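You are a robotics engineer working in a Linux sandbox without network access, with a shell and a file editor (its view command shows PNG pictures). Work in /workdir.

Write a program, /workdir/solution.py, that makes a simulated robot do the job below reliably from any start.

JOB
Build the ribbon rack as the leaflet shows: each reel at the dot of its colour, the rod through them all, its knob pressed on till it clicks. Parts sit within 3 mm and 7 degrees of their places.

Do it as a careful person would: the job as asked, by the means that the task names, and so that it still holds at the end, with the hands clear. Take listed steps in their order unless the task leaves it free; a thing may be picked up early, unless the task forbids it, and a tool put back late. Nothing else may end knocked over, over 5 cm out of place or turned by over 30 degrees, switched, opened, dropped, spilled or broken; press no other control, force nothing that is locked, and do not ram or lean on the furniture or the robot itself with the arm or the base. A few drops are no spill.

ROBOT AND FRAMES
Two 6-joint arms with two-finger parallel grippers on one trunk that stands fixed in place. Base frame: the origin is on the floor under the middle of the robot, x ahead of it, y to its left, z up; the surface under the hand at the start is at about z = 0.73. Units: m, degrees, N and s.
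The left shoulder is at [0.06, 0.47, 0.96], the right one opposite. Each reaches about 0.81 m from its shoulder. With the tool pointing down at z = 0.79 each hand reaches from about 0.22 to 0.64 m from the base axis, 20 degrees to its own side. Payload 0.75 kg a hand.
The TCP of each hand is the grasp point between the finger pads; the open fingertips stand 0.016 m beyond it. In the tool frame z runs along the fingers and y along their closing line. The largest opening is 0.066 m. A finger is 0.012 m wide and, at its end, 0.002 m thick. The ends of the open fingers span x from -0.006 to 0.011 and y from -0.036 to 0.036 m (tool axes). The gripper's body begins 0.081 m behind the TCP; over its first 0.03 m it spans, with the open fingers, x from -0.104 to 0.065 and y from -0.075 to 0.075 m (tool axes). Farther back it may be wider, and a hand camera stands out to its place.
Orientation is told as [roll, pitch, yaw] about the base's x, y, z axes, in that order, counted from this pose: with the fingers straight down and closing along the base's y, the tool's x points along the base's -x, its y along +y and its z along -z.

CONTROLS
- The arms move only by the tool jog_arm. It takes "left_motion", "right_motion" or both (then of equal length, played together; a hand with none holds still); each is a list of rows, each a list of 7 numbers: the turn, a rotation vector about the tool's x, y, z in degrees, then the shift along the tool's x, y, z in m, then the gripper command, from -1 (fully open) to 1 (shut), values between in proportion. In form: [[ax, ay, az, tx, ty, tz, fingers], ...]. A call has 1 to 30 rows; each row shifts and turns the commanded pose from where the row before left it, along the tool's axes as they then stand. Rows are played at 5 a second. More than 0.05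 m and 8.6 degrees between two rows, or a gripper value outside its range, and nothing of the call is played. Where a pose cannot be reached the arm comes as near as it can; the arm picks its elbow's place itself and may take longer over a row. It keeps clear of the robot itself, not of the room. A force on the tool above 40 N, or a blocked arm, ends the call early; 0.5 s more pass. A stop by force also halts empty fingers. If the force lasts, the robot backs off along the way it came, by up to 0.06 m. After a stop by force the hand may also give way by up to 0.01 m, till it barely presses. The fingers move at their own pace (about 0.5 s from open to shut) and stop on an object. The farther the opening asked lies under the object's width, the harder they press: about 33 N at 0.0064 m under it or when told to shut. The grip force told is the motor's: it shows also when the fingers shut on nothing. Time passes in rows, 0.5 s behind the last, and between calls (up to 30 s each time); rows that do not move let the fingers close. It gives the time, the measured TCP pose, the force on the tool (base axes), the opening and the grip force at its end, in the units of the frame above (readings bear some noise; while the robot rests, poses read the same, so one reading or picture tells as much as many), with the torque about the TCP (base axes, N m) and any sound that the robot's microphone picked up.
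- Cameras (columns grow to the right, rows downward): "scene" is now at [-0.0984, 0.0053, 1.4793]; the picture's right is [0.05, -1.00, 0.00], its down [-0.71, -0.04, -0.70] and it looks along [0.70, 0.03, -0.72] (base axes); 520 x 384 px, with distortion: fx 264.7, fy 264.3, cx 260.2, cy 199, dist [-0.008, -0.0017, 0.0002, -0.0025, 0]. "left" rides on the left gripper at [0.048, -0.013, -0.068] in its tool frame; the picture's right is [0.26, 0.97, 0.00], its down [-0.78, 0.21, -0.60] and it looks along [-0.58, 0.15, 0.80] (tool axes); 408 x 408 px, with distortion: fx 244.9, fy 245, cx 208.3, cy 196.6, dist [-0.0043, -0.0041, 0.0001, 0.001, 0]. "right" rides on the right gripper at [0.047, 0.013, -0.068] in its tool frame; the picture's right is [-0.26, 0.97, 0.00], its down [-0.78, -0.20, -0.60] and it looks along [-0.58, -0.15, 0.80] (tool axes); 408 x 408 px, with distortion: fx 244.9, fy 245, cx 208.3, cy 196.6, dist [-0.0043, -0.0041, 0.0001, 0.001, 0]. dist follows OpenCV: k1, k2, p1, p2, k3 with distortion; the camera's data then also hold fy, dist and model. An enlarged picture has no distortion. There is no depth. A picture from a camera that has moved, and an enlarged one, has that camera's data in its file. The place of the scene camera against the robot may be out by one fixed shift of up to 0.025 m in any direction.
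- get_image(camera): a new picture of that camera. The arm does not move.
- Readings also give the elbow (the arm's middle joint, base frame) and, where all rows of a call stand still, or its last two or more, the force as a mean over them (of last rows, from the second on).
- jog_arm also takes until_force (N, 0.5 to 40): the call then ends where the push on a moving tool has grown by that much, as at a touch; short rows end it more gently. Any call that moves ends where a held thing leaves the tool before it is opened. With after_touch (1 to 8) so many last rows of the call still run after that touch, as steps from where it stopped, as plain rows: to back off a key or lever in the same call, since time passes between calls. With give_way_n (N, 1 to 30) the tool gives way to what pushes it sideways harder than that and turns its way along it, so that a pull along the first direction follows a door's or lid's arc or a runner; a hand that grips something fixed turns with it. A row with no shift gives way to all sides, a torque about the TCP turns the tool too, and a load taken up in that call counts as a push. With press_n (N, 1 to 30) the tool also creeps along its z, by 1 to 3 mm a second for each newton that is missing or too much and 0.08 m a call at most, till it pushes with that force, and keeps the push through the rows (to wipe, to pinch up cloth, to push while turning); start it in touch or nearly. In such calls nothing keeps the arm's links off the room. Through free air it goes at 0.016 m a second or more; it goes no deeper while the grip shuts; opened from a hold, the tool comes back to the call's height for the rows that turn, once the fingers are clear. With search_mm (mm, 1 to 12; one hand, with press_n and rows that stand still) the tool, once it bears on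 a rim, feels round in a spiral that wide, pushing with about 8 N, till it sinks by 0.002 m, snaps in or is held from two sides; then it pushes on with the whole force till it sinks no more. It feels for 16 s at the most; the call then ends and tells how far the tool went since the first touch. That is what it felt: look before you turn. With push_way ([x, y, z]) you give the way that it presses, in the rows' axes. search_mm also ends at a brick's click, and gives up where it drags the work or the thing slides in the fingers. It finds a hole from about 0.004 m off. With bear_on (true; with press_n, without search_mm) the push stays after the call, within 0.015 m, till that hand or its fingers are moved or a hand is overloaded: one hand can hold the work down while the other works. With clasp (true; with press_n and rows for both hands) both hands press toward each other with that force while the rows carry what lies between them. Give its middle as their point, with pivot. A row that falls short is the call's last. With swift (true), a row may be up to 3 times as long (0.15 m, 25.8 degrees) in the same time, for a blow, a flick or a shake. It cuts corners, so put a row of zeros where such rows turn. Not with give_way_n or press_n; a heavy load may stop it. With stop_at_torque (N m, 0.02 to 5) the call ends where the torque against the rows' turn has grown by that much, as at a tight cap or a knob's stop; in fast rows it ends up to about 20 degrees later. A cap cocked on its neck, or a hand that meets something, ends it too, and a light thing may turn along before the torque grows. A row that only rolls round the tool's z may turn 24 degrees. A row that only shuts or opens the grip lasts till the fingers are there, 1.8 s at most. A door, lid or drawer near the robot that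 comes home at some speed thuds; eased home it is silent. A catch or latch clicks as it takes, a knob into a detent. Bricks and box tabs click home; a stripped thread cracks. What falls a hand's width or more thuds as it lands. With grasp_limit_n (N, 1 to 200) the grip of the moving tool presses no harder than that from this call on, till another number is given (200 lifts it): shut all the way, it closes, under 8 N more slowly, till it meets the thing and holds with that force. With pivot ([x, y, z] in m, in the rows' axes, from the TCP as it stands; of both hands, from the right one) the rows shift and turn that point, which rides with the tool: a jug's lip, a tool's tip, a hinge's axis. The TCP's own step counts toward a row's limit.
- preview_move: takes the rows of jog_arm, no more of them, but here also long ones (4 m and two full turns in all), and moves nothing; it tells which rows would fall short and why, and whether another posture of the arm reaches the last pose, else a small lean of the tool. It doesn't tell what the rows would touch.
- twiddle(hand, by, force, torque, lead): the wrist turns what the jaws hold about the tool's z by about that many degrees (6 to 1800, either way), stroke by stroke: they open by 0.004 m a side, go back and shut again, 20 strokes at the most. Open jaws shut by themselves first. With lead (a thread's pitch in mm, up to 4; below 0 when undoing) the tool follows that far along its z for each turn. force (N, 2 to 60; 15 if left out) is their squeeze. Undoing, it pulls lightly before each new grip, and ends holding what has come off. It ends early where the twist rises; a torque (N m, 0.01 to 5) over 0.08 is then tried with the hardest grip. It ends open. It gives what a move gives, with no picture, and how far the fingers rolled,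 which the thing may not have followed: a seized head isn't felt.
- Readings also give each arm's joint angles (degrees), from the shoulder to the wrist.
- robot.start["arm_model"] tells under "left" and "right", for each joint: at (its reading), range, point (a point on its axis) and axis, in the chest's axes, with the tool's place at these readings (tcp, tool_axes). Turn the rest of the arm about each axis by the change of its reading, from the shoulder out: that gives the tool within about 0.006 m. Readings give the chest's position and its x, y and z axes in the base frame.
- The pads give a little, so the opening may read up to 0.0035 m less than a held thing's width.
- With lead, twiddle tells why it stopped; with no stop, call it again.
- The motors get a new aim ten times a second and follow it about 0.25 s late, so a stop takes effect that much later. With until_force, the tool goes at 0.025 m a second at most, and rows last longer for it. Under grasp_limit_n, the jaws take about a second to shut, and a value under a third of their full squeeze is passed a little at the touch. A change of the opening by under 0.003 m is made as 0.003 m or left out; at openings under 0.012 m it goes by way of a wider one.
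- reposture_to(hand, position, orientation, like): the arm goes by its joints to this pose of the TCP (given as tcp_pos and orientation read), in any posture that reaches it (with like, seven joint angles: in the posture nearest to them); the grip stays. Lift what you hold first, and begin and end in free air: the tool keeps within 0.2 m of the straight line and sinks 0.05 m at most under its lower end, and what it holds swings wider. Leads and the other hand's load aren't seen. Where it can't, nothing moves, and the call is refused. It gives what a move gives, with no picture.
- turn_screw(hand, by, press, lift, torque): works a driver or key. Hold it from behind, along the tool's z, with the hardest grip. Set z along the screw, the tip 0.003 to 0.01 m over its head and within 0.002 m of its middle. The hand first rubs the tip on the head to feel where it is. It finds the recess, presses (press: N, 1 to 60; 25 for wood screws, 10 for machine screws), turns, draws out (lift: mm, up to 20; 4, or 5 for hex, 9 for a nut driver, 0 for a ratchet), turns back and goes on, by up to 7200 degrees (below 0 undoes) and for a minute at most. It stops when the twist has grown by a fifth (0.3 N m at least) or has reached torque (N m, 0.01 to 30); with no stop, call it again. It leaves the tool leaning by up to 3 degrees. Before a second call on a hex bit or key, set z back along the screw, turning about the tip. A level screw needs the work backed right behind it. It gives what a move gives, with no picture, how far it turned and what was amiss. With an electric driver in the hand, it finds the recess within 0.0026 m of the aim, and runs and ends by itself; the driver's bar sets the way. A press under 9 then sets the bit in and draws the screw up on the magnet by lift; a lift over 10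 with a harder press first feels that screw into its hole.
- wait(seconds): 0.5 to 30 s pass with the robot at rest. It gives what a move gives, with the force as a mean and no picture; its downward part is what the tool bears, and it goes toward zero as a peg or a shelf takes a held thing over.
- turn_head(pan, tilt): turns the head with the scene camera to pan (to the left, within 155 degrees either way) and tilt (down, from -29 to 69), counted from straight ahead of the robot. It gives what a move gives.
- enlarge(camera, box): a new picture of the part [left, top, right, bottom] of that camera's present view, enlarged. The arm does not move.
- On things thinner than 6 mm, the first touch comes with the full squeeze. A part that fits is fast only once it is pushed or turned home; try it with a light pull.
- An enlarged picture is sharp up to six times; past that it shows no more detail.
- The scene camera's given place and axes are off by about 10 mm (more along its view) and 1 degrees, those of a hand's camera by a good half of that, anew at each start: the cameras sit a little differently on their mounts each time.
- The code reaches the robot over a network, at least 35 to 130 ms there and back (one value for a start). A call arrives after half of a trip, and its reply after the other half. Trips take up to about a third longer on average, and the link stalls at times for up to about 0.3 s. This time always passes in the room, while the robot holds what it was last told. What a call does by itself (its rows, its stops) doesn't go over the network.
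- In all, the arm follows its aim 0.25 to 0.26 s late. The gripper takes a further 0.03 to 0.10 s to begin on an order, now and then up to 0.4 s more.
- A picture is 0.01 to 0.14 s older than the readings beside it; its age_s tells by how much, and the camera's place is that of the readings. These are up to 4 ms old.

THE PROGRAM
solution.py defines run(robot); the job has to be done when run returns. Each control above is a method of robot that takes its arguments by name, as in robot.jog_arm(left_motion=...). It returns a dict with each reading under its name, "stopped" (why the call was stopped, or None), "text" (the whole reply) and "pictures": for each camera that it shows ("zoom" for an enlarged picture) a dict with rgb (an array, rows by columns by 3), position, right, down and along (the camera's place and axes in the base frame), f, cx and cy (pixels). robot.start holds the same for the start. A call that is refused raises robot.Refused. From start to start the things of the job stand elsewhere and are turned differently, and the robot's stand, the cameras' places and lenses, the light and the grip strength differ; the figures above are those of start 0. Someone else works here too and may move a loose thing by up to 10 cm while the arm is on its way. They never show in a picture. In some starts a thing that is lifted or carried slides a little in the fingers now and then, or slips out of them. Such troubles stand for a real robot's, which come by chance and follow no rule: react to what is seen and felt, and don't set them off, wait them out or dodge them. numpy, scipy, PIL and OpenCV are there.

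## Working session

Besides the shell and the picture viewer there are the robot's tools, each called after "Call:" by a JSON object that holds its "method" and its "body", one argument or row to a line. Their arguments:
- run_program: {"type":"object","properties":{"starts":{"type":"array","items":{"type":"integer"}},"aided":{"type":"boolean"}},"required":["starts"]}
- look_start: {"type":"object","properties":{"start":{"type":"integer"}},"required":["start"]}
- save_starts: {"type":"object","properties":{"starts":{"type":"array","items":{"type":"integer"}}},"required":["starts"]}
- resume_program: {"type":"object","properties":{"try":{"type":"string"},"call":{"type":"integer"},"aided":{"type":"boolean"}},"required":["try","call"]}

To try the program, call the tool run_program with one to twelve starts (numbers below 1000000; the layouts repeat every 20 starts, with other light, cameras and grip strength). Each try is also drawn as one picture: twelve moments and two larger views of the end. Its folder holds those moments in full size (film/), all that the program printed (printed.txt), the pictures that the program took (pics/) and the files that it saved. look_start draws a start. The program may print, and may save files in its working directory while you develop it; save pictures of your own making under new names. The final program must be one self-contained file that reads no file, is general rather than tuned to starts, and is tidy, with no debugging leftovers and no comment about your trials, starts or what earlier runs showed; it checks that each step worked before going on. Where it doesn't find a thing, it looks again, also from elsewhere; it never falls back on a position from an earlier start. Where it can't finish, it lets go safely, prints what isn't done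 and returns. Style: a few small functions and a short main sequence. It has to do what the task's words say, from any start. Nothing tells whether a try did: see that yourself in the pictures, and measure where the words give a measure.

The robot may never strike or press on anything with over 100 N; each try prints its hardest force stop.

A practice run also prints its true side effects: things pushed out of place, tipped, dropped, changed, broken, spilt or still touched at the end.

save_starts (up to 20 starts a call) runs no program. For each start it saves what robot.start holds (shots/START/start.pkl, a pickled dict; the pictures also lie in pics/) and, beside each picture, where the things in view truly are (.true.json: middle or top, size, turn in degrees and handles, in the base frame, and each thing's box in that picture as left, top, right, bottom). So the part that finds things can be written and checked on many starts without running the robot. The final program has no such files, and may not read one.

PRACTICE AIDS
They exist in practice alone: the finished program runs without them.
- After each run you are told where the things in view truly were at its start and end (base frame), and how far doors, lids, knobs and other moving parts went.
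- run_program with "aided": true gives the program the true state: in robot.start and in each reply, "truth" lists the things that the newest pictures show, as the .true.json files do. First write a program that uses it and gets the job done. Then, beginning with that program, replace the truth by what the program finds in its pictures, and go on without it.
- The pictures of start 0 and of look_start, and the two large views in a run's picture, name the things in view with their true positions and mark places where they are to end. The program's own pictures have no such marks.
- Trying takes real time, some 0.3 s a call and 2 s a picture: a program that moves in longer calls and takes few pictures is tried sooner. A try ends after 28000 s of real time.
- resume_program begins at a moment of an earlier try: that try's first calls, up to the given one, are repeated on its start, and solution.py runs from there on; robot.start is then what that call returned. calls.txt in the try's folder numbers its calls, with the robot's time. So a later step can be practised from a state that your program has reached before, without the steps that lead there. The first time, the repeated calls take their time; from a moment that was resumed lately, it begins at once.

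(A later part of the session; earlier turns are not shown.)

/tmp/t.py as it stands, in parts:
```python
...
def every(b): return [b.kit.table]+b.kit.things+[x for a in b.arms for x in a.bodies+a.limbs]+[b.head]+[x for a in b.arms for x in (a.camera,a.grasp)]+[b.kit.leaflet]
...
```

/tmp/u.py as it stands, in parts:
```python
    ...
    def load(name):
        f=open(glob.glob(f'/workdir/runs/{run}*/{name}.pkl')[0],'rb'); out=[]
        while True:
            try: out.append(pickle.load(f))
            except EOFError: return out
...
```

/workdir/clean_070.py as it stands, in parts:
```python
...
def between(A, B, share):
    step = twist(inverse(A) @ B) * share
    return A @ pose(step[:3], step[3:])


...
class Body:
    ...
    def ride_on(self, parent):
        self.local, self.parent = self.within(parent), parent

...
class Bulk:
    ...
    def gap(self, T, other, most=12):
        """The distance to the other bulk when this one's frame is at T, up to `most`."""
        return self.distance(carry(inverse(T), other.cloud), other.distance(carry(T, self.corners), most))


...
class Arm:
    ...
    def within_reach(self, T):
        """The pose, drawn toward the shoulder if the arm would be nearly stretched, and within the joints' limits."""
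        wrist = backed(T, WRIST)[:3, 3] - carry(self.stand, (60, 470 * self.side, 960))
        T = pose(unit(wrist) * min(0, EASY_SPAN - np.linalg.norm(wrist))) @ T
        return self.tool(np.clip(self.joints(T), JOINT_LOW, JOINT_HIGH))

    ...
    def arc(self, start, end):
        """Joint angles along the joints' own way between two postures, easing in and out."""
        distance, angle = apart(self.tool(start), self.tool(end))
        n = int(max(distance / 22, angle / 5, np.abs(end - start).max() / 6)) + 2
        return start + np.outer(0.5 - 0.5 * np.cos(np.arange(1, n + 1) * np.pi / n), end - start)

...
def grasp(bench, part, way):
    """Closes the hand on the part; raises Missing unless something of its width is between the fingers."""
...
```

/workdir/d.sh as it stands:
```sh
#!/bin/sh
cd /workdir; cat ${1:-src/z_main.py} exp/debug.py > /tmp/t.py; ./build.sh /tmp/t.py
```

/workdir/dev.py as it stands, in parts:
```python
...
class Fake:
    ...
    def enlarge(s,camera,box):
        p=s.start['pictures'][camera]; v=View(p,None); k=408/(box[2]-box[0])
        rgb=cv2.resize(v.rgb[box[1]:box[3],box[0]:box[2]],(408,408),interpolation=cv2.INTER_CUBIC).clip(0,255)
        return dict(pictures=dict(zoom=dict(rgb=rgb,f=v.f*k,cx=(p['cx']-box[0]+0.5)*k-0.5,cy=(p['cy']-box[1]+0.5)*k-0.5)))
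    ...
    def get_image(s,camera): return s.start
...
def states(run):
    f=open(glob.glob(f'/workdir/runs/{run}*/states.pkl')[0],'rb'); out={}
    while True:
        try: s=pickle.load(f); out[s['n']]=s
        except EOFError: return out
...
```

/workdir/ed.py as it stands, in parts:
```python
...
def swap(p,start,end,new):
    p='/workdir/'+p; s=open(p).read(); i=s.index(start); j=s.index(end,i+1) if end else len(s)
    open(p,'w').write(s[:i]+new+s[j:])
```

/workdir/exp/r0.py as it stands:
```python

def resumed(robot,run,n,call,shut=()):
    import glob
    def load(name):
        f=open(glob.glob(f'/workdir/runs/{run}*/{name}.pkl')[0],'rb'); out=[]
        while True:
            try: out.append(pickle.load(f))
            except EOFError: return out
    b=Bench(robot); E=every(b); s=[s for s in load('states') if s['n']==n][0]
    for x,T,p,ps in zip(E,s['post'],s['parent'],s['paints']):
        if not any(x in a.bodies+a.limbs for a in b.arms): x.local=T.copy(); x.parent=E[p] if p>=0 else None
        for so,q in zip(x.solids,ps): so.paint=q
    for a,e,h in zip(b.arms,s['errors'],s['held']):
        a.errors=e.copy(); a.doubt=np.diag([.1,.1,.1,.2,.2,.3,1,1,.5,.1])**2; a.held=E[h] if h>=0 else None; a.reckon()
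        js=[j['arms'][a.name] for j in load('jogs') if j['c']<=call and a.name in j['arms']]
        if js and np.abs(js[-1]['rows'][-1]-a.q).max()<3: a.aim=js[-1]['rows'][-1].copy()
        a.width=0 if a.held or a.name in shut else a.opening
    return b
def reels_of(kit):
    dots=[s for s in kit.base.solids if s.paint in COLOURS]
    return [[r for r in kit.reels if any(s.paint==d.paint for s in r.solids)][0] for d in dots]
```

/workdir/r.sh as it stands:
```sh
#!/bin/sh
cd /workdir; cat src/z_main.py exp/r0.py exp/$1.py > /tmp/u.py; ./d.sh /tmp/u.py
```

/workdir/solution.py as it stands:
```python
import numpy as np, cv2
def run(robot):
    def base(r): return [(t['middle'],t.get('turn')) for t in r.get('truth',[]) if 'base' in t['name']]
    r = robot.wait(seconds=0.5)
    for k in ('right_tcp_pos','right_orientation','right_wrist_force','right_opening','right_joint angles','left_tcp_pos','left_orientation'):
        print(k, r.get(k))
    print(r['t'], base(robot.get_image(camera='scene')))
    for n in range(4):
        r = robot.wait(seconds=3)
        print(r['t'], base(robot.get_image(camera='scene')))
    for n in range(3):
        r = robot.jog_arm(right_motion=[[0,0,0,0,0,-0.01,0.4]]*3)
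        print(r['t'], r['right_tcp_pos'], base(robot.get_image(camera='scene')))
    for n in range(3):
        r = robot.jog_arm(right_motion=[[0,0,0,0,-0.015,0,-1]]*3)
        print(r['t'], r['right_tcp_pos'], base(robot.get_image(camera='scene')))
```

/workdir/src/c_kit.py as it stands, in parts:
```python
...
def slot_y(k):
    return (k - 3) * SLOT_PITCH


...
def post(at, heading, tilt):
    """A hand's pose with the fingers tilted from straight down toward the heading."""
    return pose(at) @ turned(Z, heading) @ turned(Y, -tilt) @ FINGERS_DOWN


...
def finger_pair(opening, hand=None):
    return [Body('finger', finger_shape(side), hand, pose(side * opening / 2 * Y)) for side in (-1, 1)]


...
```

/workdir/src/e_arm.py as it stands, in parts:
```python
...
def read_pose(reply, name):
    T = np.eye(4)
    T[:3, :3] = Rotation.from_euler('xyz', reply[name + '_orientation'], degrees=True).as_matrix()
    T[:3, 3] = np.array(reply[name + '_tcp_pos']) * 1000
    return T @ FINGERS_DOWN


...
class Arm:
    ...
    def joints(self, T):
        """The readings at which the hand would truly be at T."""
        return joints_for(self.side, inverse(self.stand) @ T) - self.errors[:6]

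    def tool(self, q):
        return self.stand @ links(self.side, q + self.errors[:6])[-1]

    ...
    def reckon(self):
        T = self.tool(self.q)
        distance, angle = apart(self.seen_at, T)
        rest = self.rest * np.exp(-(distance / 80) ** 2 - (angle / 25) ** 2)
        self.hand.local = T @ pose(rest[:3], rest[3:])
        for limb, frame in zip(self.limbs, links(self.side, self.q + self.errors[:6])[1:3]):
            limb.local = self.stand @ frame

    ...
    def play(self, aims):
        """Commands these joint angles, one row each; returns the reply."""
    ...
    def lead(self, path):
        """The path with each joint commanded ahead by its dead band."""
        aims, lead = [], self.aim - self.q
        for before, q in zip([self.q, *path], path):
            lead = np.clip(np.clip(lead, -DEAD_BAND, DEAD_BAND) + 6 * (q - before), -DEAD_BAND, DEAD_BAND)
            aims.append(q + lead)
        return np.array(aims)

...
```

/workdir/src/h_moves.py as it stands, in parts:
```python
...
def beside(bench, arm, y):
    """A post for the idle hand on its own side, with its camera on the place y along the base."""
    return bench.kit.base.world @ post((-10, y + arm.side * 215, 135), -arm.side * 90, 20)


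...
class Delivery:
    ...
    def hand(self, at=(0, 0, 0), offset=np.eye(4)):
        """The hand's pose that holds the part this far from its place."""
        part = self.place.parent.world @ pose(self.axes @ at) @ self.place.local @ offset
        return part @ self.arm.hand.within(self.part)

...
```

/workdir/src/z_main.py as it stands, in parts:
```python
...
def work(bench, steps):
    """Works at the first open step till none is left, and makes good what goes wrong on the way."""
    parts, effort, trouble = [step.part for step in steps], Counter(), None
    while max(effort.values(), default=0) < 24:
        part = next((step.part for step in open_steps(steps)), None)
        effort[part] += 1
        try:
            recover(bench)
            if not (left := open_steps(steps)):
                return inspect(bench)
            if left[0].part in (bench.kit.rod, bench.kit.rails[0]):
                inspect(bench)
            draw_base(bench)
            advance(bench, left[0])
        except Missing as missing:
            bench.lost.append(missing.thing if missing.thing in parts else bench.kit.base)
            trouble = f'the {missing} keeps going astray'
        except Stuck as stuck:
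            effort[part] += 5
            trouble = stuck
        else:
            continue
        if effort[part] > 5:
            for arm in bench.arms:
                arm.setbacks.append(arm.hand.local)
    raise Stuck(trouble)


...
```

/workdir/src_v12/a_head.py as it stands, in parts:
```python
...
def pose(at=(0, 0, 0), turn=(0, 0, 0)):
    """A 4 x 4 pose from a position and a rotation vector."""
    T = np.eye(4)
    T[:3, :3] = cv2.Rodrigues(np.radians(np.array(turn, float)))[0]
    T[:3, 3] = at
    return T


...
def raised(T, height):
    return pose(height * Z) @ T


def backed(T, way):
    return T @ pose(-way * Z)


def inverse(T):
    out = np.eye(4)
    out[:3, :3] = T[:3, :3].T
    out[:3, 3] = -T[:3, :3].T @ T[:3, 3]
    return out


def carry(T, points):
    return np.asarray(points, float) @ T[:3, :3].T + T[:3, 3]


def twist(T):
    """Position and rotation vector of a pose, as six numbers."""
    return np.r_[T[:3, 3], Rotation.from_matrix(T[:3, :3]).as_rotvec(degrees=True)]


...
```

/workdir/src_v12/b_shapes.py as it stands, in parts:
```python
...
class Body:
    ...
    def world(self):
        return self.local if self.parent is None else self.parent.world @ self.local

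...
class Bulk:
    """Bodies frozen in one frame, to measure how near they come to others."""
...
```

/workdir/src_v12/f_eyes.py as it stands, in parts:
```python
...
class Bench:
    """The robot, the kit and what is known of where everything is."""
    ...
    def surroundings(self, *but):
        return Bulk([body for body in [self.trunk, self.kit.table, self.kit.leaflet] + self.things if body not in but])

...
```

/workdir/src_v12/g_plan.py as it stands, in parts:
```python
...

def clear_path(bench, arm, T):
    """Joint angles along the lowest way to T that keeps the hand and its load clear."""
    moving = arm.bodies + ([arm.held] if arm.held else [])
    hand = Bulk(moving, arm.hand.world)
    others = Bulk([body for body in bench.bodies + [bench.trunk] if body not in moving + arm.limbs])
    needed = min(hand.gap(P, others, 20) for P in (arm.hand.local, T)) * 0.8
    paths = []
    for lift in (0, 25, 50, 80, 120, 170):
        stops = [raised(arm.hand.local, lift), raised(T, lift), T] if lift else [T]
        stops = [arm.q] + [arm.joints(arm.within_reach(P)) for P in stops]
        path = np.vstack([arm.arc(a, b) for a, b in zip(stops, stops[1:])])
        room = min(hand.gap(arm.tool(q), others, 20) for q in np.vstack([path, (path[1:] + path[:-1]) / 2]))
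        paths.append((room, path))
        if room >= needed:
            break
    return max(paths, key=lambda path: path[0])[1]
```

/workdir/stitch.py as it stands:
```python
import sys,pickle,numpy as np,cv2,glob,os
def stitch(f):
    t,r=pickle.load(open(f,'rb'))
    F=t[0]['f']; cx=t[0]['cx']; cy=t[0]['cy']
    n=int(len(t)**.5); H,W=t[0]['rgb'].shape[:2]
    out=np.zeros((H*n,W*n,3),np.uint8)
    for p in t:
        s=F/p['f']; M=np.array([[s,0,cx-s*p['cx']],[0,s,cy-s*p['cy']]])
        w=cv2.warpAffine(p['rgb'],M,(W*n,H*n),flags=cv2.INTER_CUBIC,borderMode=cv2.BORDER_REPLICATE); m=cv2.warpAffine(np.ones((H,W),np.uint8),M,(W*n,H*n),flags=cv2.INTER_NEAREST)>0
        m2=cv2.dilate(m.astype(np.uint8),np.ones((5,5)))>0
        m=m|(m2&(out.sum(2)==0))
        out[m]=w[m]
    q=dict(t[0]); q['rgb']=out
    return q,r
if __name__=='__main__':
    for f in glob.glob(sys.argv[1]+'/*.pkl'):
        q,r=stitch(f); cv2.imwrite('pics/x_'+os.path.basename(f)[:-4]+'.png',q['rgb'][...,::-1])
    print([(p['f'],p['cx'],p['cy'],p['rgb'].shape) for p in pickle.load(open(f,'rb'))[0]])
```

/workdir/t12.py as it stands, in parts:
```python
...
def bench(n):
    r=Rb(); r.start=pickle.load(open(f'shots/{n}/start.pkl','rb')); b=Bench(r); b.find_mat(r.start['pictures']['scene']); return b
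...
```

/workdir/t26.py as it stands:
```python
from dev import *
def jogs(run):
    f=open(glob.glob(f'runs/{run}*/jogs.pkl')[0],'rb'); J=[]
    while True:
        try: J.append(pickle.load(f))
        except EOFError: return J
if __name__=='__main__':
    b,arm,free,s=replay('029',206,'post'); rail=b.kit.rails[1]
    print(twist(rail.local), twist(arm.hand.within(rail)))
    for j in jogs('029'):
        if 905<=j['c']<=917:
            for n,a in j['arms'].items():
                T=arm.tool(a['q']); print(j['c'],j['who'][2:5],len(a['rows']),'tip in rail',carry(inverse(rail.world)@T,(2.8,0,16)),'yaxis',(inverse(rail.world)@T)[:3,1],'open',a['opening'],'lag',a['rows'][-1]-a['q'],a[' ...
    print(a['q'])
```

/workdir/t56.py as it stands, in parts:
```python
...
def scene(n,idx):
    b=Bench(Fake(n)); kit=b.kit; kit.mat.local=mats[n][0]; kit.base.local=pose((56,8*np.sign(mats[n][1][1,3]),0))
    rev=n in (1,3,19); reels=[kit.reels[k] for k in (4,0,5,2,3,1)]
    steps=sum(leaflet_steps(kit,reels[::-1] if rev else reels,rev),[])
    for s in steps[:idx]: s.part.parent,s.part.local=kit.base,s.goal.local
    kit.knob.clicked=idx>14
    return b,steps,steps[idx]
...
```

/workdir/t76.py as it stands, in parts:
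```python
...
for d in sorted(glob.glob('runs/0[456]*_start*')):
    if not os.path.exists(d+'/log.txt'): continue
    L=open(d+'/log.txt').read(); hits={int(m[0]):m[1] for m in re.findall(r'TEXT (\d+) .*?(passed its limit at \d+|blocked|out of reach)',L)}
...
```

Call:
{"method": "resume_program", "body": {
  "try": "070_start539",
  "call": 486,
  "aided": true
}}

```text
start 539: the program crashed; ended at 706 s after 2 calls; force stops 0; side effects: none; picture: runs/072_start539/film.png
truly, at the start (base frame, m): ribbon rack base middle [0.549, 0.09, 0.759], turned 102.0 degrees; rack end middle [0.409, -0.196, 0.766], turned -89.0 degrees; rack end middle [0.41, -0.286, 0.766], turned -89.0 degrees; rack divider middle [0.573, -0.143, 0.766], turned -89.0 degrees; rack divider middle [0.573, -0.191, 0.766], turned -89.0 degrees; rack divider middle [0.574, -0.239, 0.766], turned -89.0 degrees; rack divider middle [0.575, -0.287, 0.766], turned -89.0 degrees; rack divider middle [0.575, -0.335, 0.766], turned -89.0 degrees; ribbon reel middle [0.431, 0.36, 0.767], turned 1.0 degrees; ribbon reel middle [0.557, 0.286, 0.767], turned 1.0 degrees; ribbon reel middle [0.43, 0.435, 0.767], turned 1.0 degrees; ribbon reel middle [0.555, 0.436, 0.767], turned 1.0 degrees; ribbon reel middle [0.432, 0.285, 0.767], turned 1.0 degrees; ribbon reel middle [0.556, 0.361, 0.767], turned 1.0 degrees; reel rod middle [0.424, 0.054, 0.755], turned -179.0 degrees; guide rail middle [0.377, 0.054, 0.75], turned -89.0 degrees
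truly, at the end (base frame, m): ribbon rack base middle [0.527, 0.075, 0.759], turned 94.0 degrees; rack end middle [0.52, 0.177, 0.786], turned -86.0 degrees; rack end middle [0.534, -0.027, 0.786], turned 94.0 degrees; rack divider middle [0.523, 0.143, 0.786], turned -86.0 degrees; rack divider middle [0.525, 0.109, 0.786], turned -86.0 degrees; rack divider middle [0.527, 0.076, 0.786], turned -86.0 degrees; rack divider middle [0.53, 0.041, 0.786], turned -86.0 degrees; rack divider middle [0.532, 0.007, 0.786], turned -86.0 degrees; ribbon reel middle [0.431, 0.36, 0.767], turned 1.0 degrees; ribbon reel middle [0.557, 0.286, 0.767], turned 1.0 degrees; ribbon reel middle [0.43, 0.435, 0.767], turned 1.0 degrees; ribbon reel middle [0.555, 0.436, 0.767], turned 1.0 degrees; ribbon reel middle [0.432, 0.285, 0.767], turned 1.0 degrees; ribbon reel middle [0.556, 0.361, 0.767], turned 1.0 degrees; reel rod middle [0.424, 0.054, 0.755], turned -179.0 degrees; guide rail middle [0.377, 0.054, 0.75], turned -89.0 degrees
right_tcp_pos [0.4993, 0.0064, 0.8166]
right_orientation [5.3, -50.5, -3.3]
right_wrist_force [2.0, 3.6, -1.3]
right_opening 0.0202
right_joint angles [58.6, 55.4, 0.0, 62.0, -60.6, 46.8, 97.0]
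left_tcp_pos [0.5039, 0.221, 0.8661]
left_orientation [-0.6, -18.4, -86.8]
Traceback (most recent call last):
  File "solution.py", line 7, in run
    print(r['t'], base(robot.get_image(camera='scene')))
                  ~~~~^^^^^^^^^^^^^^^^^^^^^^^^^^^^^^^^^
  File "solution.py", line 3, in base
    def base(r): return [(t['middle'],t.get('turn')) for t in r.get('truth',[]) if 'base' in t['name']]
                          ~^^^^^^^^^^
KeyError: 'middle'
```

```bash
cd /workdir; python3 -c "
import json,glob
j=json.load(open(glob.glob('shots/3/pics/*scene.true.json')[0])); print(str(j)[:500])"
python3 - <<'E'
from dev import *
b=Bench(Fake(19)); arm=b.right; kit=b.kit
def rp(p,o): return read_pose({'right_tcp_pos':p,'right_orientation':o},'right')
A=rp([0.4993, 0.0064, 0.8166],[5.3, -50.5, -3.3]); B=rp([0.5353, -0.2236, 0.892],[2.4, -17.9, 85.6])
kit.mat.local=pose((476,57,739)); kit.base.parent=None; kit.base.local=pose((527,75,739),(0,0,4))
for p,k in zip(kit.ends+kit.dividers,(6,0,5,4,3,2,1)): p.parent=kit.base; p.local=pose((0,slot_y(k),20))
print('read pose in divider',twist(inverse(kit.dividers[-1].world)@A), carry(inverse(kit.dividers[-1].world)@A,(2.8,0,16)))
for t in (50,57):
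  g=[g for g in PLATE_GRIPS if abs(np.degrees(np.arccos(-g.pose[2,2]))-t)<1][0]
  H=backed(kit.dividers[-1].world@g.pose,32); G=beside(b,arm,-68)
  print(t,'ideal tip',carry(inverse(kit.dividers[-1].world)@H,(2.8,0,16)),twist(H)[:3],twist(G)[:3])
  arm.q=arm.joints(H); arm.opening=20
  for f,s in zip(arm.fingers,(-1,1)): f.local=pose(s*10*Y)
  arm.reckon(); b.left.q=b.left.joints(post((504,221,866),-90,20)); b.left.reckon()
  path=clear_path(b,arm,G); R=b.surroundings()
  for w in (20,66):
    F=Bulk(finger_pair(w)); print(w,len(path),[round(F.gap(arm.tool(q),R,30)) for q in path])
  print([round(arm.tool(q)[2,3]) for q in path])
E
sed -i "s/(t\['middle'\],t.get('turn'))/{k:v for k,v in t.items() if k!='box' and k!='name' and 'size' not in k}/" solution.py; cat solution.py
```

```text
{'time_s': 0.0, 'things': [{'name': 'ribbon rack base', 'centre': [0.547, -0.148, 0.759], 'size': [0.25, 0.124, 0.04], 'yaw': 88.0, 'tilt': 0, 'foot_top_z': [0.739, 0.778], 'box': [226, 110, 304, 151]}, {'name': 'rack end', 'centre': [0.392, -0.369, 0.766], 'size': [0.006, 0.116, 0.054], 'yaw': -90.0, 'tilt': 0, 'foot_top_z': [0.739, 0.793], 'box': [332, 139, 347, 169]}, {'name': 'rack end', 'centre': [0.392, -0.459, 0.766], 'size': [0.006, 0.116, 0.054], 'yaw': -90.0, 'tilt': 0, 'foot_top_z': [
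read pose in divider [-32.42   1.5   57.6    5.41 129.2    2.09] [-21.8    1.63  45.31]
50 ideal tip [-24.51   0.    50.57] [496.86   4.73 822.  ] [ 536.77 -208.01  874.  ]
20 35 [8, 16, 20, 19, 18, 17, 15, 13, 11, 10, 16, 27, 30, 30, 30, 30, 30, 30, 30, 30, 30, 30, 30, 30, 30, 30, 30, 30, 30, 30, 30, 30, 30, 30, 30]
66 35 [8, 16, 20, 19, 18, 16, 14, 11, 8, 10, 4, 8, 19, 29, 30, 30, 30, 30, 30, 30, 30, 30, 30, 30, 30, 30, 30, 30, 30, 30, 30, 30, 30, 30, 30]
[828, 841, 847, 847, 847, 846, 846, 845, 845, 844, 843, 842, 842, 842, 842, 842, 844, 846, 848, 852, 856, 860, 865, 871, 876, 881, 886, 891, 894, 897, 898, 899, 893, 880, 874]
57 ideal tip [-26.84   0.    47.43] [493.11   4.46 817.49] [ 536.77 -208.01  874.  ]
20 37 [7, 14, 17, 17, 16, 14, 12, 10, 9, 7, 14, 26, 30, 30, 30, 30, 30, 30, 30, 30, 30, 30, 30, 30, 30, 30, 30, 30, 30, 30, 30, 30, 30, 30, 30, 30, 30]
66 37 [7, 14, 17, 17, 16, 14, 12, 8, 5, 11, 1, 5, 15, 25, 30, 30, 30, 30, 30, 30, 30, 30, 30, 30, 30, 30, 30, 30, 30, 30, 30, 30, 30, 30, 30, 30, 30]
[824, 836, 842, 842, 842, 842, 842, 841, 841, 840, 839, 838, 837, 836, 836, 836, 836, 837, 838, 840, 843, 847, 852, 857, 863, 868, 874, 880, 885, 890, 894, 897, 898, 899, 893, 880, 874]
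import numpy as np, cv2
def run(robot):
    def base(r): return [{k:v for k,v in t.items() if k!='box' and k!='name' and 'size' not in k} for t in r.get('truth',[]) if 'base' in t['name']]
    r = robot.wait(seconds=0.5)
    for k in ('right_tcp_pos','right_orientation','right_wrist_force','right_opening','right_joint angles','left_tcp_pos','left_orientation'):
        print(k, r.get(k))
    print(r['t'], base(robot.get_image(camera='scene')))
    for n in range(4):
        r = robot.wait(seconds=3)
        print(r['t'], base(robot.get_image(camera='scene')))
    for n in range(3):
        r = robot.jog_arm(right_motion=[[0,0,0,0,0,-0.01,0.4]]*3)
        print(r['t'], r['right_tcp_pos'], base(robot.get_image(camera='scene')))
    for n in range(3):
        r = robot.jog_arm(right_motion=[[0,0,0,0,-0.015,0,-1]]*3)
        print(r['t'], r['right_tcp_pos'], base(robot.get_image(camera='scene')))
```

```bash
cd /workdir; cat > t79.py <<'E'
"""base jumps in debug runs, with the modelled clearance of the travels just before"""
from t26 import *
from multiprocessing import Pool
def one(d):
    run=d.split('/')[1]; out=[]
    try: S=states(run); J=jogs(run)
    except Exception as e: return out
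    L=open(d+'/log.txt').read()
    call={int(a):int(c) for a,c in re.findall(r'  s(\d+) c(\d+) ',L)}
    b=Bench(Fake()); E=every(b); ns=sorted(n for n in S if n in call)
    if not ns or len(S[ns[0]]['post'])<len(E)-1: return out
    kb=E.index(b.kit.base)
    for n,m in zip(ns,ns[1:]):
        t0,t1=twist(S[n]['post'][kb]),twist(S[m]['post'][kb])
        js=[j for j in J if call[n]<j['c']<=call[m]]
        if np.linalg.norm((t1-t0)[:2])>8 and n>12 and not any('draw_base' in j['who'] for j in js):
            out.append('%s s%d c%d shift %s %s'%(run,n,call[n],(t1-t0)[[0,1,5]].round(0),[(j['c'],list(j['arms'])[0][0],j['who'][2],j['who'][4]) for j in js][:3]))
            p=max([k for k in ns if k<n] or [n])
    return out
if __name__=='__main__':
    ds=[d for d in sorted(glob.glob('runs/0[56]*_start*')) if os.path.exists(d+'/log.txt')]
    with Pool(4) as p:
        for o in p.imap(one,ds):
            for l in o: print(l)
    print(len(ds))
E
python3 t79.py | cut -c1-220; grep -c "Missing base" runs/0[56]*/log.txt | grep -v ":0"
```

```text
056_start224 s184 c844 shift [-2.  9.  1.] [(845, 'l', 'travel', 'approach'), (846, 'r', 'travel', 'approach')]
057_start234 s180 c821 shift [ -6. -23.  -1.] [(822, 'r', 'travel', 'approach'), (823, 'l', 'travel', 'approach')]
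057_start238 s146 c635 shift [ 2. 15.  1.] [(636, 'r', 'glide', 'attempt')]
057_start238 s147 c639 shift [ 2. 16.  1.] [(640, 'r', 'glide', 'attempt')]
057_start238 s164 c716 shift [ 3. 15.  1.] [(717, 'r', 'glide', 'thread_rod'), (718, 'r', 'glide', 'thread_rod'), (719, 'r', 'glide', 'thread_rod')]
057_start238 s166 c726 shift [ 7. 37.  5.] [(727, 'r', 'glide', 'attempt'), (728, 'r', 'glide', 'rise'), (729, 'r', 'glide', 'rise')]
101
runs/055_start215/log.txt:2
runs/057_start238/log.txt:11
runs/066_start200/log.txt:2
```

Call:
{"method": "resume_program", "body": {
  "try": "070_start539",
  "call": 486,
  "aided": true
}}

```text
start 539: the program ran to its end; ended at 729 s after 22 calls; force stops 0; side effects: none; picture: runs/073_start539/film.png
truly, at the start (base frame, m): ribbon rack base middle [0.549, 0.09, 0.759], turned 102.0 degrees; rack end middle [0.409, -0.196, 0.766], turned -89.0 degrees; rack end middle [0.41, -0.286, 0.766], turned -89.0 degrees; rack divider middle [0.573, -0.143, 0.766], turned -89.0 degrees; rack divider middle [0.573, -0.191, 0.766], turned -89.0 degrees; rack divider middle [0.574, -0.239, 0.766], turned -89.0 degrees; rack divider middle [0.575, -0.287, 0.766], turned -89.0 degrees; rack divider middle [0.575, -0.335, 0.766], turned -89.0 degrees; ribbon reel middle [0.431, 0.36, 0.767], turned 1.0 degrees; ribbon reel middle [0.557, 0.286, 0.767], turned 1.0 degrees; ribbon reel middle [0.43, 0.435, 0.767], turned 1.0 degrees; ribbon reel middle [0.555, 0.436, 0.767], turned 1.0 degrees; ribbon reel middle [0.432, 0.285, 0.767], turned 1.0 degrees; ribbon reel middle [0.556, 0.361, 0.767], turned 1.0 degrees; reel rod middle [0.424, 0.054, 0.755], turned -179.0 degrees; guide rail middle [0.377, 0.054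, 0.75], turned -89.0 degrees
truly, at the end (base frame, m): ribbon rack base middle [0.527, 0.075, 0.759], turned 94.0 degrees; rack end middle [0.52, 0.177, 0.786], turned -86.0 degrees; rack end middle [0.534, -0.027, 0.786], turned 94.0 degrees; rack divider middle [0.523, 0.143, 0.786], turned -86.0 degrees; rack divider middle [0.525, 0.109, 0.786], turned -86.0 degrees; rack divider middle [0.527, 0.076, 0.786], turned -86.0 degrees; rack divider middle [0.53, 0.041, 0.786], turned -86.0 degrees; rack divider middle [0.532, 0.007, 0.786], turned -86.0 degrees; ribbon reel middle [0.431, 0.36, 0.767], turned 1.0 degrees; ribbon reel middle [0.557, 0.286, 0.767], turned 1.0 degrees; ribbon reel middle [0.43, 0.435, 0.767], turned 1.0 degrees; ribbon reel middle [0.555, 0.436, 0.767], turned 1.0 degrees; ribbon reel middle [0.432, 0.285, 0.767], turned 1.0 degrees; ribbon reel middle [0.556, 0.361, 0.767], turned 1.0 degrees; reel rod middle [0.424, 0.054, 0.755], turned -179.0 degrees; guide rail middle [0.377, 0.054, 0.75], turned -89.0 degrees
right_tcp_pos [0.499, 0.0065, 0.8165]
right_orientation [5.3, -50.5, -3.3]
right_wrist_force [2.4, 2.9, -1.1]
right_opening 0.0202
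right_joint angles [58.6, 55.4, 0.0, 62.0, -60.6, 46.8, 97.0]
left_tcp_pos [0.5042, 0.2209, 0.8664]
left_orientation [-0.6, -18.4, -86.8]
705.9 [{'centre': [0.527, 0.075, 0.759], 'yaw': 94.0, 'tilt': 0, 'foot_top_z': [0.739, 0.778]}]
709.7 [{'centre': [0.527, 0.075, 0.759], 'yaw': 94.0, 'tilt': 0, 'foot_top_z': [0.739, 0.778]}]
713.4 [{'centre': [0.527, 0.075, 0.759], 'yaw': 94.0, 'tilt': 0, 'foot_top_z': [0.739, 0.778]}]
717.2 [{'centre': [0.527, 0.075, 0.759], 'yaw': 94.0, 'tilt': 0, 'foot_top_z': [0.739, 0.778]}]
720.9 [{'centre': [0.527, 0.075, 0.759], 'yaw': 94.0, 'tilt': 0, 'foot_top_z': [0.739, 0.778]}]
722.4 [0.4763, 0.0051, 0.8357] [{'centre': [0.527, 0.075, 0.759], 'yaw': 94.0, 'tilt': 0, 'foot_top_z': [0.739, 0.778]}]
723.7 [0.453, 0.0047, 0.8555] [{'centre': [0.527, 0.075, 0.759], 'yaw': 94.0, 'tilt': 0, 'foot_top_z': [0.739, 0.778]}]
725.1 [0.4303, 0.0029, 0.8768] [{'centre': [0.527, 0.075, 0.759], 'yaw': 94.0, 'tilt': 0, 'foot_top_z': [0.739, 0.778]}]
726.4 [0.4282, -0.0396, 0.8747] [{'centre': [0.527, 0.075, 0.759], 'yaw': 94.0, 'tilt': 0, 'foot_top_z': [0.739, 0.778]}]
727.7 [0.4291, -0.0856, 0.8724] [{'centre': [0.527, 0.075, 0.759], 'yaw': 94.0, 'tilt': 0, 'foot_top_z': [0.739, 0.778]}]
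729.1 [0.4289, -0.13, 0.8707] [{'centre': [0.527, 0.075, 0.759], 'yaw': 94.0, 'tilt': 0, 'foot_top_z': [0.739, 0.778]}]
```

```bash
cd /workdir; cat > exp/r15.py <<'E'
def run(robot):
    b=Bench(robot); arm=b.right
    def base(): return [t['centre'] for t in robot.get_image(camera='scene').get('truth',[]) if 'base' in t['name']]
    B=read_pose({'right_tcp_pos':[0.5353, -0.2236, 0.894],'right_orientation':[2.4, -17.9, 85.6]},'right')
    stops=[arm.q,arm.joints(raised(arm.hand.local,25)),arm.joints(B)]
    path=np.vstack([arm.arc(p,q) for p,q in zip(stops,stops[1:])]); arm.width=66
    aims=arm.lead(path)
    for k in range(0,len(aims),4):
        r=arm.play(aims[k:k+4]); print(k,r['right_tcp_pos'],r['right_wrist_force'],base())
        robot.enlarge(camera='scene',box=[200,190,400,300])
E
./r.sh r15; grep -B3 -A3 "Missing base" runs/066_start200/log.txt runs/055_start215/log.txt | cut -c1-200
```

```text
runs/066_start200/log.txt-colour_costs c39 64s pu0.09/0.70 ye0.53/0.09 re0.12/0.70 ye0.53/0.08 gr0.13/0.70 ye0.57/0.09 ye0.16/0.70 ye0.59/0.09 bl0.10/0.70 ye0.58/0.09 pi0.09/0.70 ye0.60/0.08
runs/066_start200/log.txt-match_reels c39 64s [4, 0, 5, 2, 3, 1] False
runs/066_start200/log.txt-  s010 c42 approach r 0.64 | hand 1.2/0.2 | base 0.6/0.1 (0.09 206)
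runs/066_start200/log.txt:!! grasp c42 72s Missing base
runs/066_start200/log.txt:!! draw_base c42 72s Missing base
runs/066_start200/log.txt-find_base c47 82s True [85.2 14.7 -3.2]
runs/066_start200/log.txt-  s011 c50 approach r 0.94 | hand 0.2/0.0 | base 0.2/0.0 (0.96 242)
runs/066_start200/log.txt-  s012 c51 approach l 0.96 | hand 2.3/0.7 | base 0.1/0.1 (0.96 375)
--
runs/055_start215/log.txt-colour_costs c38 86s pu0.07/0.70 ye0.58/0.07 re0.10/0.70 ye0.61/0.06 gr0.14/0.70 ye0.62/0.08 ye0.14/0.70 ye0.64/0.08 bl0.09/0.70 ye0.66/0.09 pi0.09/0.70 ye0.67/0.09
runs/055_start215/log.txt-match_reels c38 86s [4, 0, 5, 2, 3, 1] False
runs/055_start215/log.txt-  s010 c41 grasp l 0.56 | hand 1.1/0.2 | base 1.5/0.1 (0.07 326)
runs/055_start215/log.txt:!! grasp c41 96s Missing base
runs/055_start215/log.txt:!! draw_base c41 96s Missing base
runs/055_start215/log.txt-find_base c46 109s True [71.1 23.6  2.3]
runs/055_start215/log.txt-plan c46 110s end cost 12.7 right tilt 42 across 6 at [-8.6  0.0 43.8] -> base [ 0.0 34.0 20.0  0.0  0.0  0.0]
runs/055_start215/log.txt-  s011 c49 grasp l 0.93 | hand 0.4/0.1 | base 0.1/0.0 (1.00 231)
```

Call:
{"method": "resume_program", "body": {
  "try": "070_start539",
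  "call": 486,
  "aided": true
}}

```text
start 539: the program ran to its end; ended at 720 s after 28 calls; force stops 0; side effects: none; picture: runs/074_start539/film.png
truly, at the start (base frame, m): ribbon rack base middle [0.549, 0.09, 0.759], turned 102.0 degrees; rack end middle [0.409, -0.196, 0.766], turned -89.0 degrees; rack end middle [0.41, -0.286, 0.766], turned -89.0 degrees; rack divider middle [0.573, -0.143, 0.766], turned -89.0 degrees; rack divider middle [0.573, -0.191, 0.766], turned -89.0 degrees; rack divider middle [0.574, -0.239, 0.766], turned -89.0 degrees; rack divider middle [0.575, -0.287, 0.766], turned -89.0 degrees; rack divider middle [0.575, -0.335, 0.766], turned -89.0 degrees; ribbon reel middle [0.431, 0.36, 0.767], turned 1.0 degrees; ribbon reel middle [0.557, 0.286, 0.767], turned 1.0 degrees; ribbon reel middle [0.43, 0.435, 0.767], turned 1.0 degrees; ribbon reel middle [0.555, 0.436, 0.767], turned 1.0 degrees; ribbon reel middle [0.432, 0.285, 0.767], turned 1.0 degrees; ribbon reel middle [0.556, 0.361, 0.767], turned 1.0 degrees; reel rod middle [0.424, 0.054, 0.755], turned -179.0 degrees; guide rail middle [0.377, 0.054, 0.75], turned -89.0 degrees
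truly, at the end (base frame, m): ribbon rack base middle [0.527, 0.074, 0.759], turned 94.0 degrees; rack end middle [0.52, 0.176, 0.786], turned -86.0 degrees; rack end middle [0.534, -0.027, 0.786], turned 94.0 degrees; rack divider middle [0.522, 0.142, 0.786], turned -86.0 degrees; rack divider middle [0.525, 0.108, 0.786], turned -86.0 degrees; rack divider middle [0.527, 0.074, 0.786], turned -86.0 degrees; rack divider middle [0.529, 0.042, 0.786], turned -86.0 degrees; rack divider middle [0.532, 0.006, 0.786], turned -86.0 degrees; ribbon reel middle [0.431, 0.36, 0.767], turned 1.0 degrees; ribbon reel middle [0.557, 0.286, 0.767], turned 1.0 degrees; ribbon reel middle [0.43, 0.435, 0.767], turned 1.0 degrees; ribbon reel middle [0.555, 0.436, 0.767], turned 1.0 degrees; ribbon reel middle [0.432, 0.285, 0.767], turned 1.0 degrees; ribbon reel middle [0.556, 0.361, 0.767], turned 1.0 degrees; reel rod middle [0.424, 0.054, 0.755], turned -179.0 degrees; guide rail middle [0.377, 0.054, 0.75], turned -89.0 degrees
0 [0.498, 0.0049, 0.8464] [2.3, 3.5, -1.3] [[0.527, 0.074, 0.759]]
4 [0.5096, -0.0187, 0.846] [2.3, 3.5, -2.1] [[0.527, 0.074, 0.759]]
8 [0.5266, -0.0698, 0.8441] [2.5, 3.2, -0.8] [[0.527, 0.074, 0.759]]
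12 [0.5379, -0.1273, 0.8452] [2.3, 2.7, -1.1] [[0.527, 0.074, 0.759]]
16 [0.5368, -0.1736, 0.8529] [3.5, 2.0, -0.5] [[0.527, 0.074, 0.759]]
20 [0.5327, -0.2035, 0.8713] [3.0, 1.4, 0.1] [[0.527, 0.074, 0.759]]
24 [0.5319, -0.2187, 0.8914] [4.5, 0.9, -0.9] [[0.527, 0.074, 0.759]]
28 [0.5313, -0.2226, 0.8999] [2.8, 1.5, -1.2] [[0.527, 0.074, 0.759]]
```

```bash
cd /workdir; cat > exp/r15.py <<'E'
def run(robot):
    b=Bench(robot); arm=b.right
    def base(): return [t['centre'] for t in robot.get_image(camera='scene').get('truth',[]) if 'base' in t['name']]
    B=read_pose({'right_tcp_pos':[0.5353, -0.2236, 0.892],'right_orientation':[2.4, -17.9, 85.6]},'right')
    stops=[arm.q,arm.joints(raised(arm.hand.local,21)),arm.joints(B)]
    path=np.vstack([arm.arc(p,q) for p,q in zip(stops,stops[1:])]); arm.width=66
    aims=arm.lead(path)
    for part in aims[:17],aims[17:]:
        r=arm.play(part); print(len(aims),r['right_tcp_pos'],r['right_wrist_force'],base())
        robot.enlarge(camera='scene',box=[200,150,400,300]); robot.get_image(camera='left')
E
./r.sh r15
```

```text
(no output)
```

Call:
{"method": "resume_program", "body": {
  "try": "070_start539",
  "call": 486,
  "aided": true
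}}

```text
start 539: the program ran to its end; ended at 715 s after 12 calls; force stops 0; side effects: none; picture: runs/075_start539/film.png
truly, at the start (base frame, m): ribbon rack base middle [0.549, 0.09, 0.759], turned 102.0 degrees; rack end middle [0.409, -0.196, 0.766], turned -89.0 degrees; rack end middle [0.41, -0.286, 0.766], turned -89.0 degrees; rack divider middle [0.573, -0.143, 0.766], turned -89.0 degrees; rack divider middle [0.573, -0.191, 0.766], turned -89.0 degrees; rack divider middle [0.574, -0.239, 0.766], turned -89.0 degrees; rack divider middle [0.575, -0.287, 0.766], turned -89.0 degrees; rack divider middle [0.575, -0.335, 0.766], turned -89.0 degrees; ribbon reel middle [0.431, 0.36, 0.767], turned 1.0 degrees; ribbon reel middle [0.557, 0.286, 0.767], turned 1.0 degrees; ribbon reel middle [0.43, 0.435, 0.767], turned 1.0 degrees; ribbon reel middle [0.555, 0.436, 0.767], turned 1.0 degrees; ribbon reel middle [0.432, 0.285, 0.767], turned 1.0 degrees; ribbon reel middle [0.556, 0.361, 0.767], turned 1.0 degrees; reel rod middle [0.424, 0.054, 0.755], turned -179.0 degrees; guide rail middle [0.377, 0.054, 0.75], turned -89.0 degrees
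truly, at the end (base frame, m): ribbon rack base middle [0.527, 0.074, 0.759], turned 94.0 degrees; rack end middle [0.52, 0.175, 0.786], turned -86.0 degrees; rack end middle [0.535, -0.028, 0.786], turned 94.0 degrees; rack divider middle [0.522, 0.141, 0.786], turned -86.0 degrees; rack divider middle [0.525, 0.107, 0.786], turned -86.0 degrees; rack divider middle [0.527, 0.074, 0.786], turned -86.0 degrees; rack divider middle [0.53, 0.04, 0.786], turned -86.0 degrees; rack divider middle [0.532, 0.006, 0.786], turned -86.0 degrees; ribbon reel middle [0.431, 0.36, 0.767], turned 1.0 degrees; ribbon reel middle [0.557, 0.286, 0.767], turned 1.0 degrees; ribbon reel middle [0.43, 0.435, 0.767], turned 1.0 degrees; ribbon reel middle [0.555, 0.436, 0.767], turned 1.0 degrees; ribbon reel middle [0.432, 0.285, 0.767], turned 1.0 degrees; ribbon reel middle [0.556, 0.361, 0.767], turned 1.0 degrees; reel rod middle [0.424, 0.054, 0.755], turned -179.0 degrees; guide rail middle [0.377, 0.054, 0.75], turned -89.0 degrees
31 [0.5368, -0.1538, 0.844] [2.6, 1.7, -0.6] [[0.527, 0.074, 0.759]]
31 [0.5313, -0.2228, 0.897] [3.4, 0.8, -1.0] [[0.527, 0.074, 0.759]]
```

```bash
cd /workdir; cp clean_070.py solution.py; cp -r src src_v13
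python3 - <<'E'
from ed import *
swap('src/g_plan.py','def clear_path(',None,'''def clear_path(bench, arm, T):
    """Joint angles along the lowest way to T that keeps the hand and its load clear, the more so between its ends."""
    moving = arm.bodies + ([arm.held] if arm.held else finger_pair(arm.width, arm.hand))
    hand = Bulk(moving, arm.hand.world)
    others = Bulk([body for body in bench.bodies + [bench.trunk] if body not in moving + arm.limbs])
    ends = [(end, 0.8 * hand.gap(end, others, 20)) for end in (arm.hand.local, T)]

    def lack(P):
        return min(18, *(gap + np.linalg.norm((P - end)[:2, 3]) / 3 for end, gap in ends)) - hand.gap(P, others, 20)

    paths = []
    for lift in (0, 25, 50, 80, 120, 170):
        stops = [raised(arm.hand.local, lift), raised(T, lift), T] if lift else [T]
        stops = [arm.q] + [arm.joints(arm.within_reach(P)) for P in stops]
        path = np.vstack([arm.arc(a, b) for a, b in zip(stops, stops[1:])])
        lacking = max(lack(arm.tool(q)) for q in np.vstack([path, (path[1:] + path[:-1]) / 2]))
        paths.append((lacking + lift / 50, path))
        if lacking <= 0:
            break
    return min(paths, key=lambda path: path[0])[1]


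''')
E
tail -c 200 src_v13/g_plan.py | cat -A | tail -4
cat > t80.py <<'E'
"""old and new clear_path on logged travels: gap between the ends, top height"""
from t26 import *
from multiprocessing import Pool
import time
src=open('src_v13/g_plan.py').read(); exec(src[src.index('def clear_path('):].replace('clear_path','old_path'))
def one(d):
    run=d.split('/')[1]; out=[]; S=states(run); J=jogs(run); L=open(d+'/log.txt').read()
    call={int(a):int(c) for a,c in re.findall(r'  s(\d+) c(\d+) ',L)}
    b=Bench(Fake()); E=every(b); opening={'left':66,'right':66}; k=0
    while k<len(J):
        j=J[k]; (n,a),=list(j['arms'].items())[:1]; last=j; before=dict(opening)
        while j['who'][2]=='travel' and len(last['arms'][n]['rows'])==30 and k+1<len(J) and J[k+1]['who']==j['who'] and n in J[k+1]['arms']: k+=1; last=J[k]
        k+=1
        for m,x in last['arms'].items(): opening[m]=x['opening']
        ns=[m for m in S if call.get(m,1e9)<j['c']]
        if j['who'][2]!='travel' or not ns or max(ns)<9: continue
        s=S[max(ns)]
        for x,T,p in zip(E,s['post'],s['parent']): x.local=T.copy(); x.parent=E[p] if p>=0 else None
        b.lost=[E[i] for i in s['lost']]; arm=b.left if n=='left' else b.right
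        for x,e,h in zip(b.arms,s['errors'],s['held']): x.errors=e.copy(); x.held=E[h] if h>=0 else None
        b.trunk.local=between(b.left.stand,b.right.stand,.5)
        if a['held'] and not arm.held:
            arm.hand.local=s['post'][E.index(arm.hand)]; arm.grasp.local=np.eye(4)
            arm.held=min([p for p in b.kit.parts if p.name==a['held']],key=lambda p:np.linalg.norm(Bulk([p]).cloud-arm.hand.local[:3,3],axis=1).min()); arm.held.ride_on(arm.grasp)
        if not a['held'] and arm.held: continue
        arm.q,arm.mate.q=a['q0'],a['mate']
        for x in b.arms:
            for f,sg in zip(x.fingers,(-1,1)): f.local=pose(sg*before[x.name]/2*Y)
            x.reckon()
        arm.width=opening[n]; T=arm.tool(last['arms'][n]['q'])
        moving=arm.bodies+([arm.held] if arm.held else finger_pair(arm.width,arm.hand)); H=Bulk(moving,arm.hand.world)
        O=Bulk([x for x in b.bodies+[b.trunk] if x not in moving+arm.limbs]); row=[run[-3:],j['c'],j['who'][3],a['held']]
        for f in old_path,clear_path:
            t=time.time(); p=f(b,arm,T); t=time.time()-t; P=[arm.tool(q) for q in p]
            mid=[H.gap(x,O,25) for x in P if min(np.linalg.norm((x-e)[:2,3]) for e in (arm.hand.local,T))>25]
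            row+=[min(mid+[25]),min(H.gap(x,O,25) for x in P),max(x[2,3] for x in P)-max(T[2,3],arm.hand.local[2,3]),len(p),t]
        out.append(row+[H.gap(arm.hand.local,O,25),H.gap(T,O,25)])
    return out
if __name__=='__main__':
    with Pool(4) as p: R=sum(p.map(one,sorted(glob.glob('runs/069_*'))[:int(sys.argv[1])]),[])
    pickle.dump(R,open('t80.pkl','wb')); A=np.array([r[4:] for r in R])
    for name,k in ('old',0),('new',5):
        print(name,len(A),'mid gap hist',np.histogram(A[:,k],[-99,0,4,8,12,16,99])[0],'rise hist',np.histogram(A[:,k+2],[-99,15,40,70,110,160,999])[0],'rows %.1f'%A[:,k+3].mean(),'t %.2f'%A[:,k+4].mean())
    for r in sorted(R,key=lambda r:r[9])[:12]: print(r[:4],np.round(r[4:],1))
    print()
    for r in sorted(R,key=lambda r:r[4])[:12]: print(r[:4],np.round(r[4:],1))
E
time python3 t80.py 12
```

```text
            break$
    return max(paths, key=lambda path: path[0])[1]$
$
$
old 949 mid gap hist [  0  13  23  42  21 850] rise hist [574 305  65   3   1   1] rows 16.9 t 0.39
new 949 mid gap hist [  0   0   0   0   3 946] rise hist [531 252 161   3   2   0] rows 17.3 t 0.93
['527', 302, 'travel_both', None] [25.   7.4 25.  27.   0.3 15.   2.1  0.  21.   0.7  1.9 25. ]
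['526', 233, 'travel_both', None] [15.1  5.3 25.  23.   0.3 15.1  5.3 25.  23.   1.3  5.2 25. ]
['529', 410, 'travel_both', None] [16.   3.6 47.5 24.   0.3 16.   3.6 47.5 24.   1.3  3.6 25. ]
['523', 728, 'attempt', 'rod'] [ 25.   17.5 172.1  55.   10.2  16.1  15.7  83.7  47.   11.8  25.   24.4]
['521', 856, 'attempt', 'knob'] [17.1 17.1 50.  35.   2.4 17.1 17.1 50.  35.   1.8 25.  21.1]
['531', 351, 'travel_both', None] [17.1  7.1 25.  41.   0.5 17.1  7.1 25.  41.   1.5  5.7 25. ]
['523', 323, 'travel_both', None] [17.1  6.5  0.  21.   0.2 17.1  6.5  0.  21.   0.6  6.4 25. ]
['520', 344, 'travel_both', None] [17.6  6.  51.3 24.   0.3 17.6  6.  51.3 24.   1.4  6.2 25. ]
['523', 619, 'travel_both', None] [17.9 10.6 25.  18.   0.2 17.9 10.6 25.  18.   0.8  8.5 22. ]
['527', 526, 'travel_both', None] [18.   7.  25.  17.   0.2 18.   7.  25.  17.   0.8  5.5 25. ]
['524', 486, 'travel_both', None] [18.   8.8 25.  43.   0.6 18.   8.8 25.  43.   2.7  7.  25. ]
['520', 252, 'attempt', 'divider'] [18.1 18.1  1.6 14.   0.5 18.1 18.1  1.6 14.   0.5 25.  25. ]

['524', 825, 'travel_both', None] [ 0.4 -4.4  0.  10.   0.1 18.4 -3.3 25.  16.   0.8 -7.  25. ]
['529', 372, 'travel_both', None] [ 1.1  1.1 25.  37.   0.5 20.6  5.9 50.  38.   3.3  1.4 25. ]
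['530', 181, 'travel_both', None] [ 1.4  1.4 25.  37.   0.5 22.4  5.4 50.  39.   2.5  5.2 25. ]
['529', 335, 'travel_both', None] [ 1.4  1.4 25.  36.   0.5 19.3  5.  50.  37.   2.6  0.6 25. ]
['528', 182, 'travel_both', None] [ 1.4  1.4 25.  36.   0.4 22.6  5.  50.  37.   3.3  4.9 25. ]
['528', 454, 'attempt', 'reel'] [ 2.2  0.1 -0.   6.   0.2 25.   3.8 25.  12.   0.6 -0.6 25. ]
['522', 179, 'travel_both', None] [ 3.   3.  25.  37.   0.4 24.   6.7 50.  38.   3.5  3.9 25. ]
['529', 297, 'travel_both', None] [ 3.   3.  25.  37.   0.5 23.   5.7 50.  38.   2.8  1.3 25. ]
['529', 265, 'travel_both', None] [ 3.   3.  25.  36.   0.5 21.9  4.7 50.  37.   3.5  0.3 25. ]
['526', 473, 'attempt', 'reel'] [ 3.1  0.6  0.   6.   0.2 25.   5.6 25.  12.   0.6 -0.6  9.4]
['528', 295, 'travel_both', None] [ 3.1  3.1 25.  35.   0.5 22.7  6.3 50.  36.   3.4  1.8 25. ]
['529', 440, 'travel_both', None] [ 3.3  3.3 25.  36.   0.6 22.8  6.5 50.  38.   2.6  2.  25. ]
real	8m14.501s
user	15m50.644s
sys	0m21.762s
```

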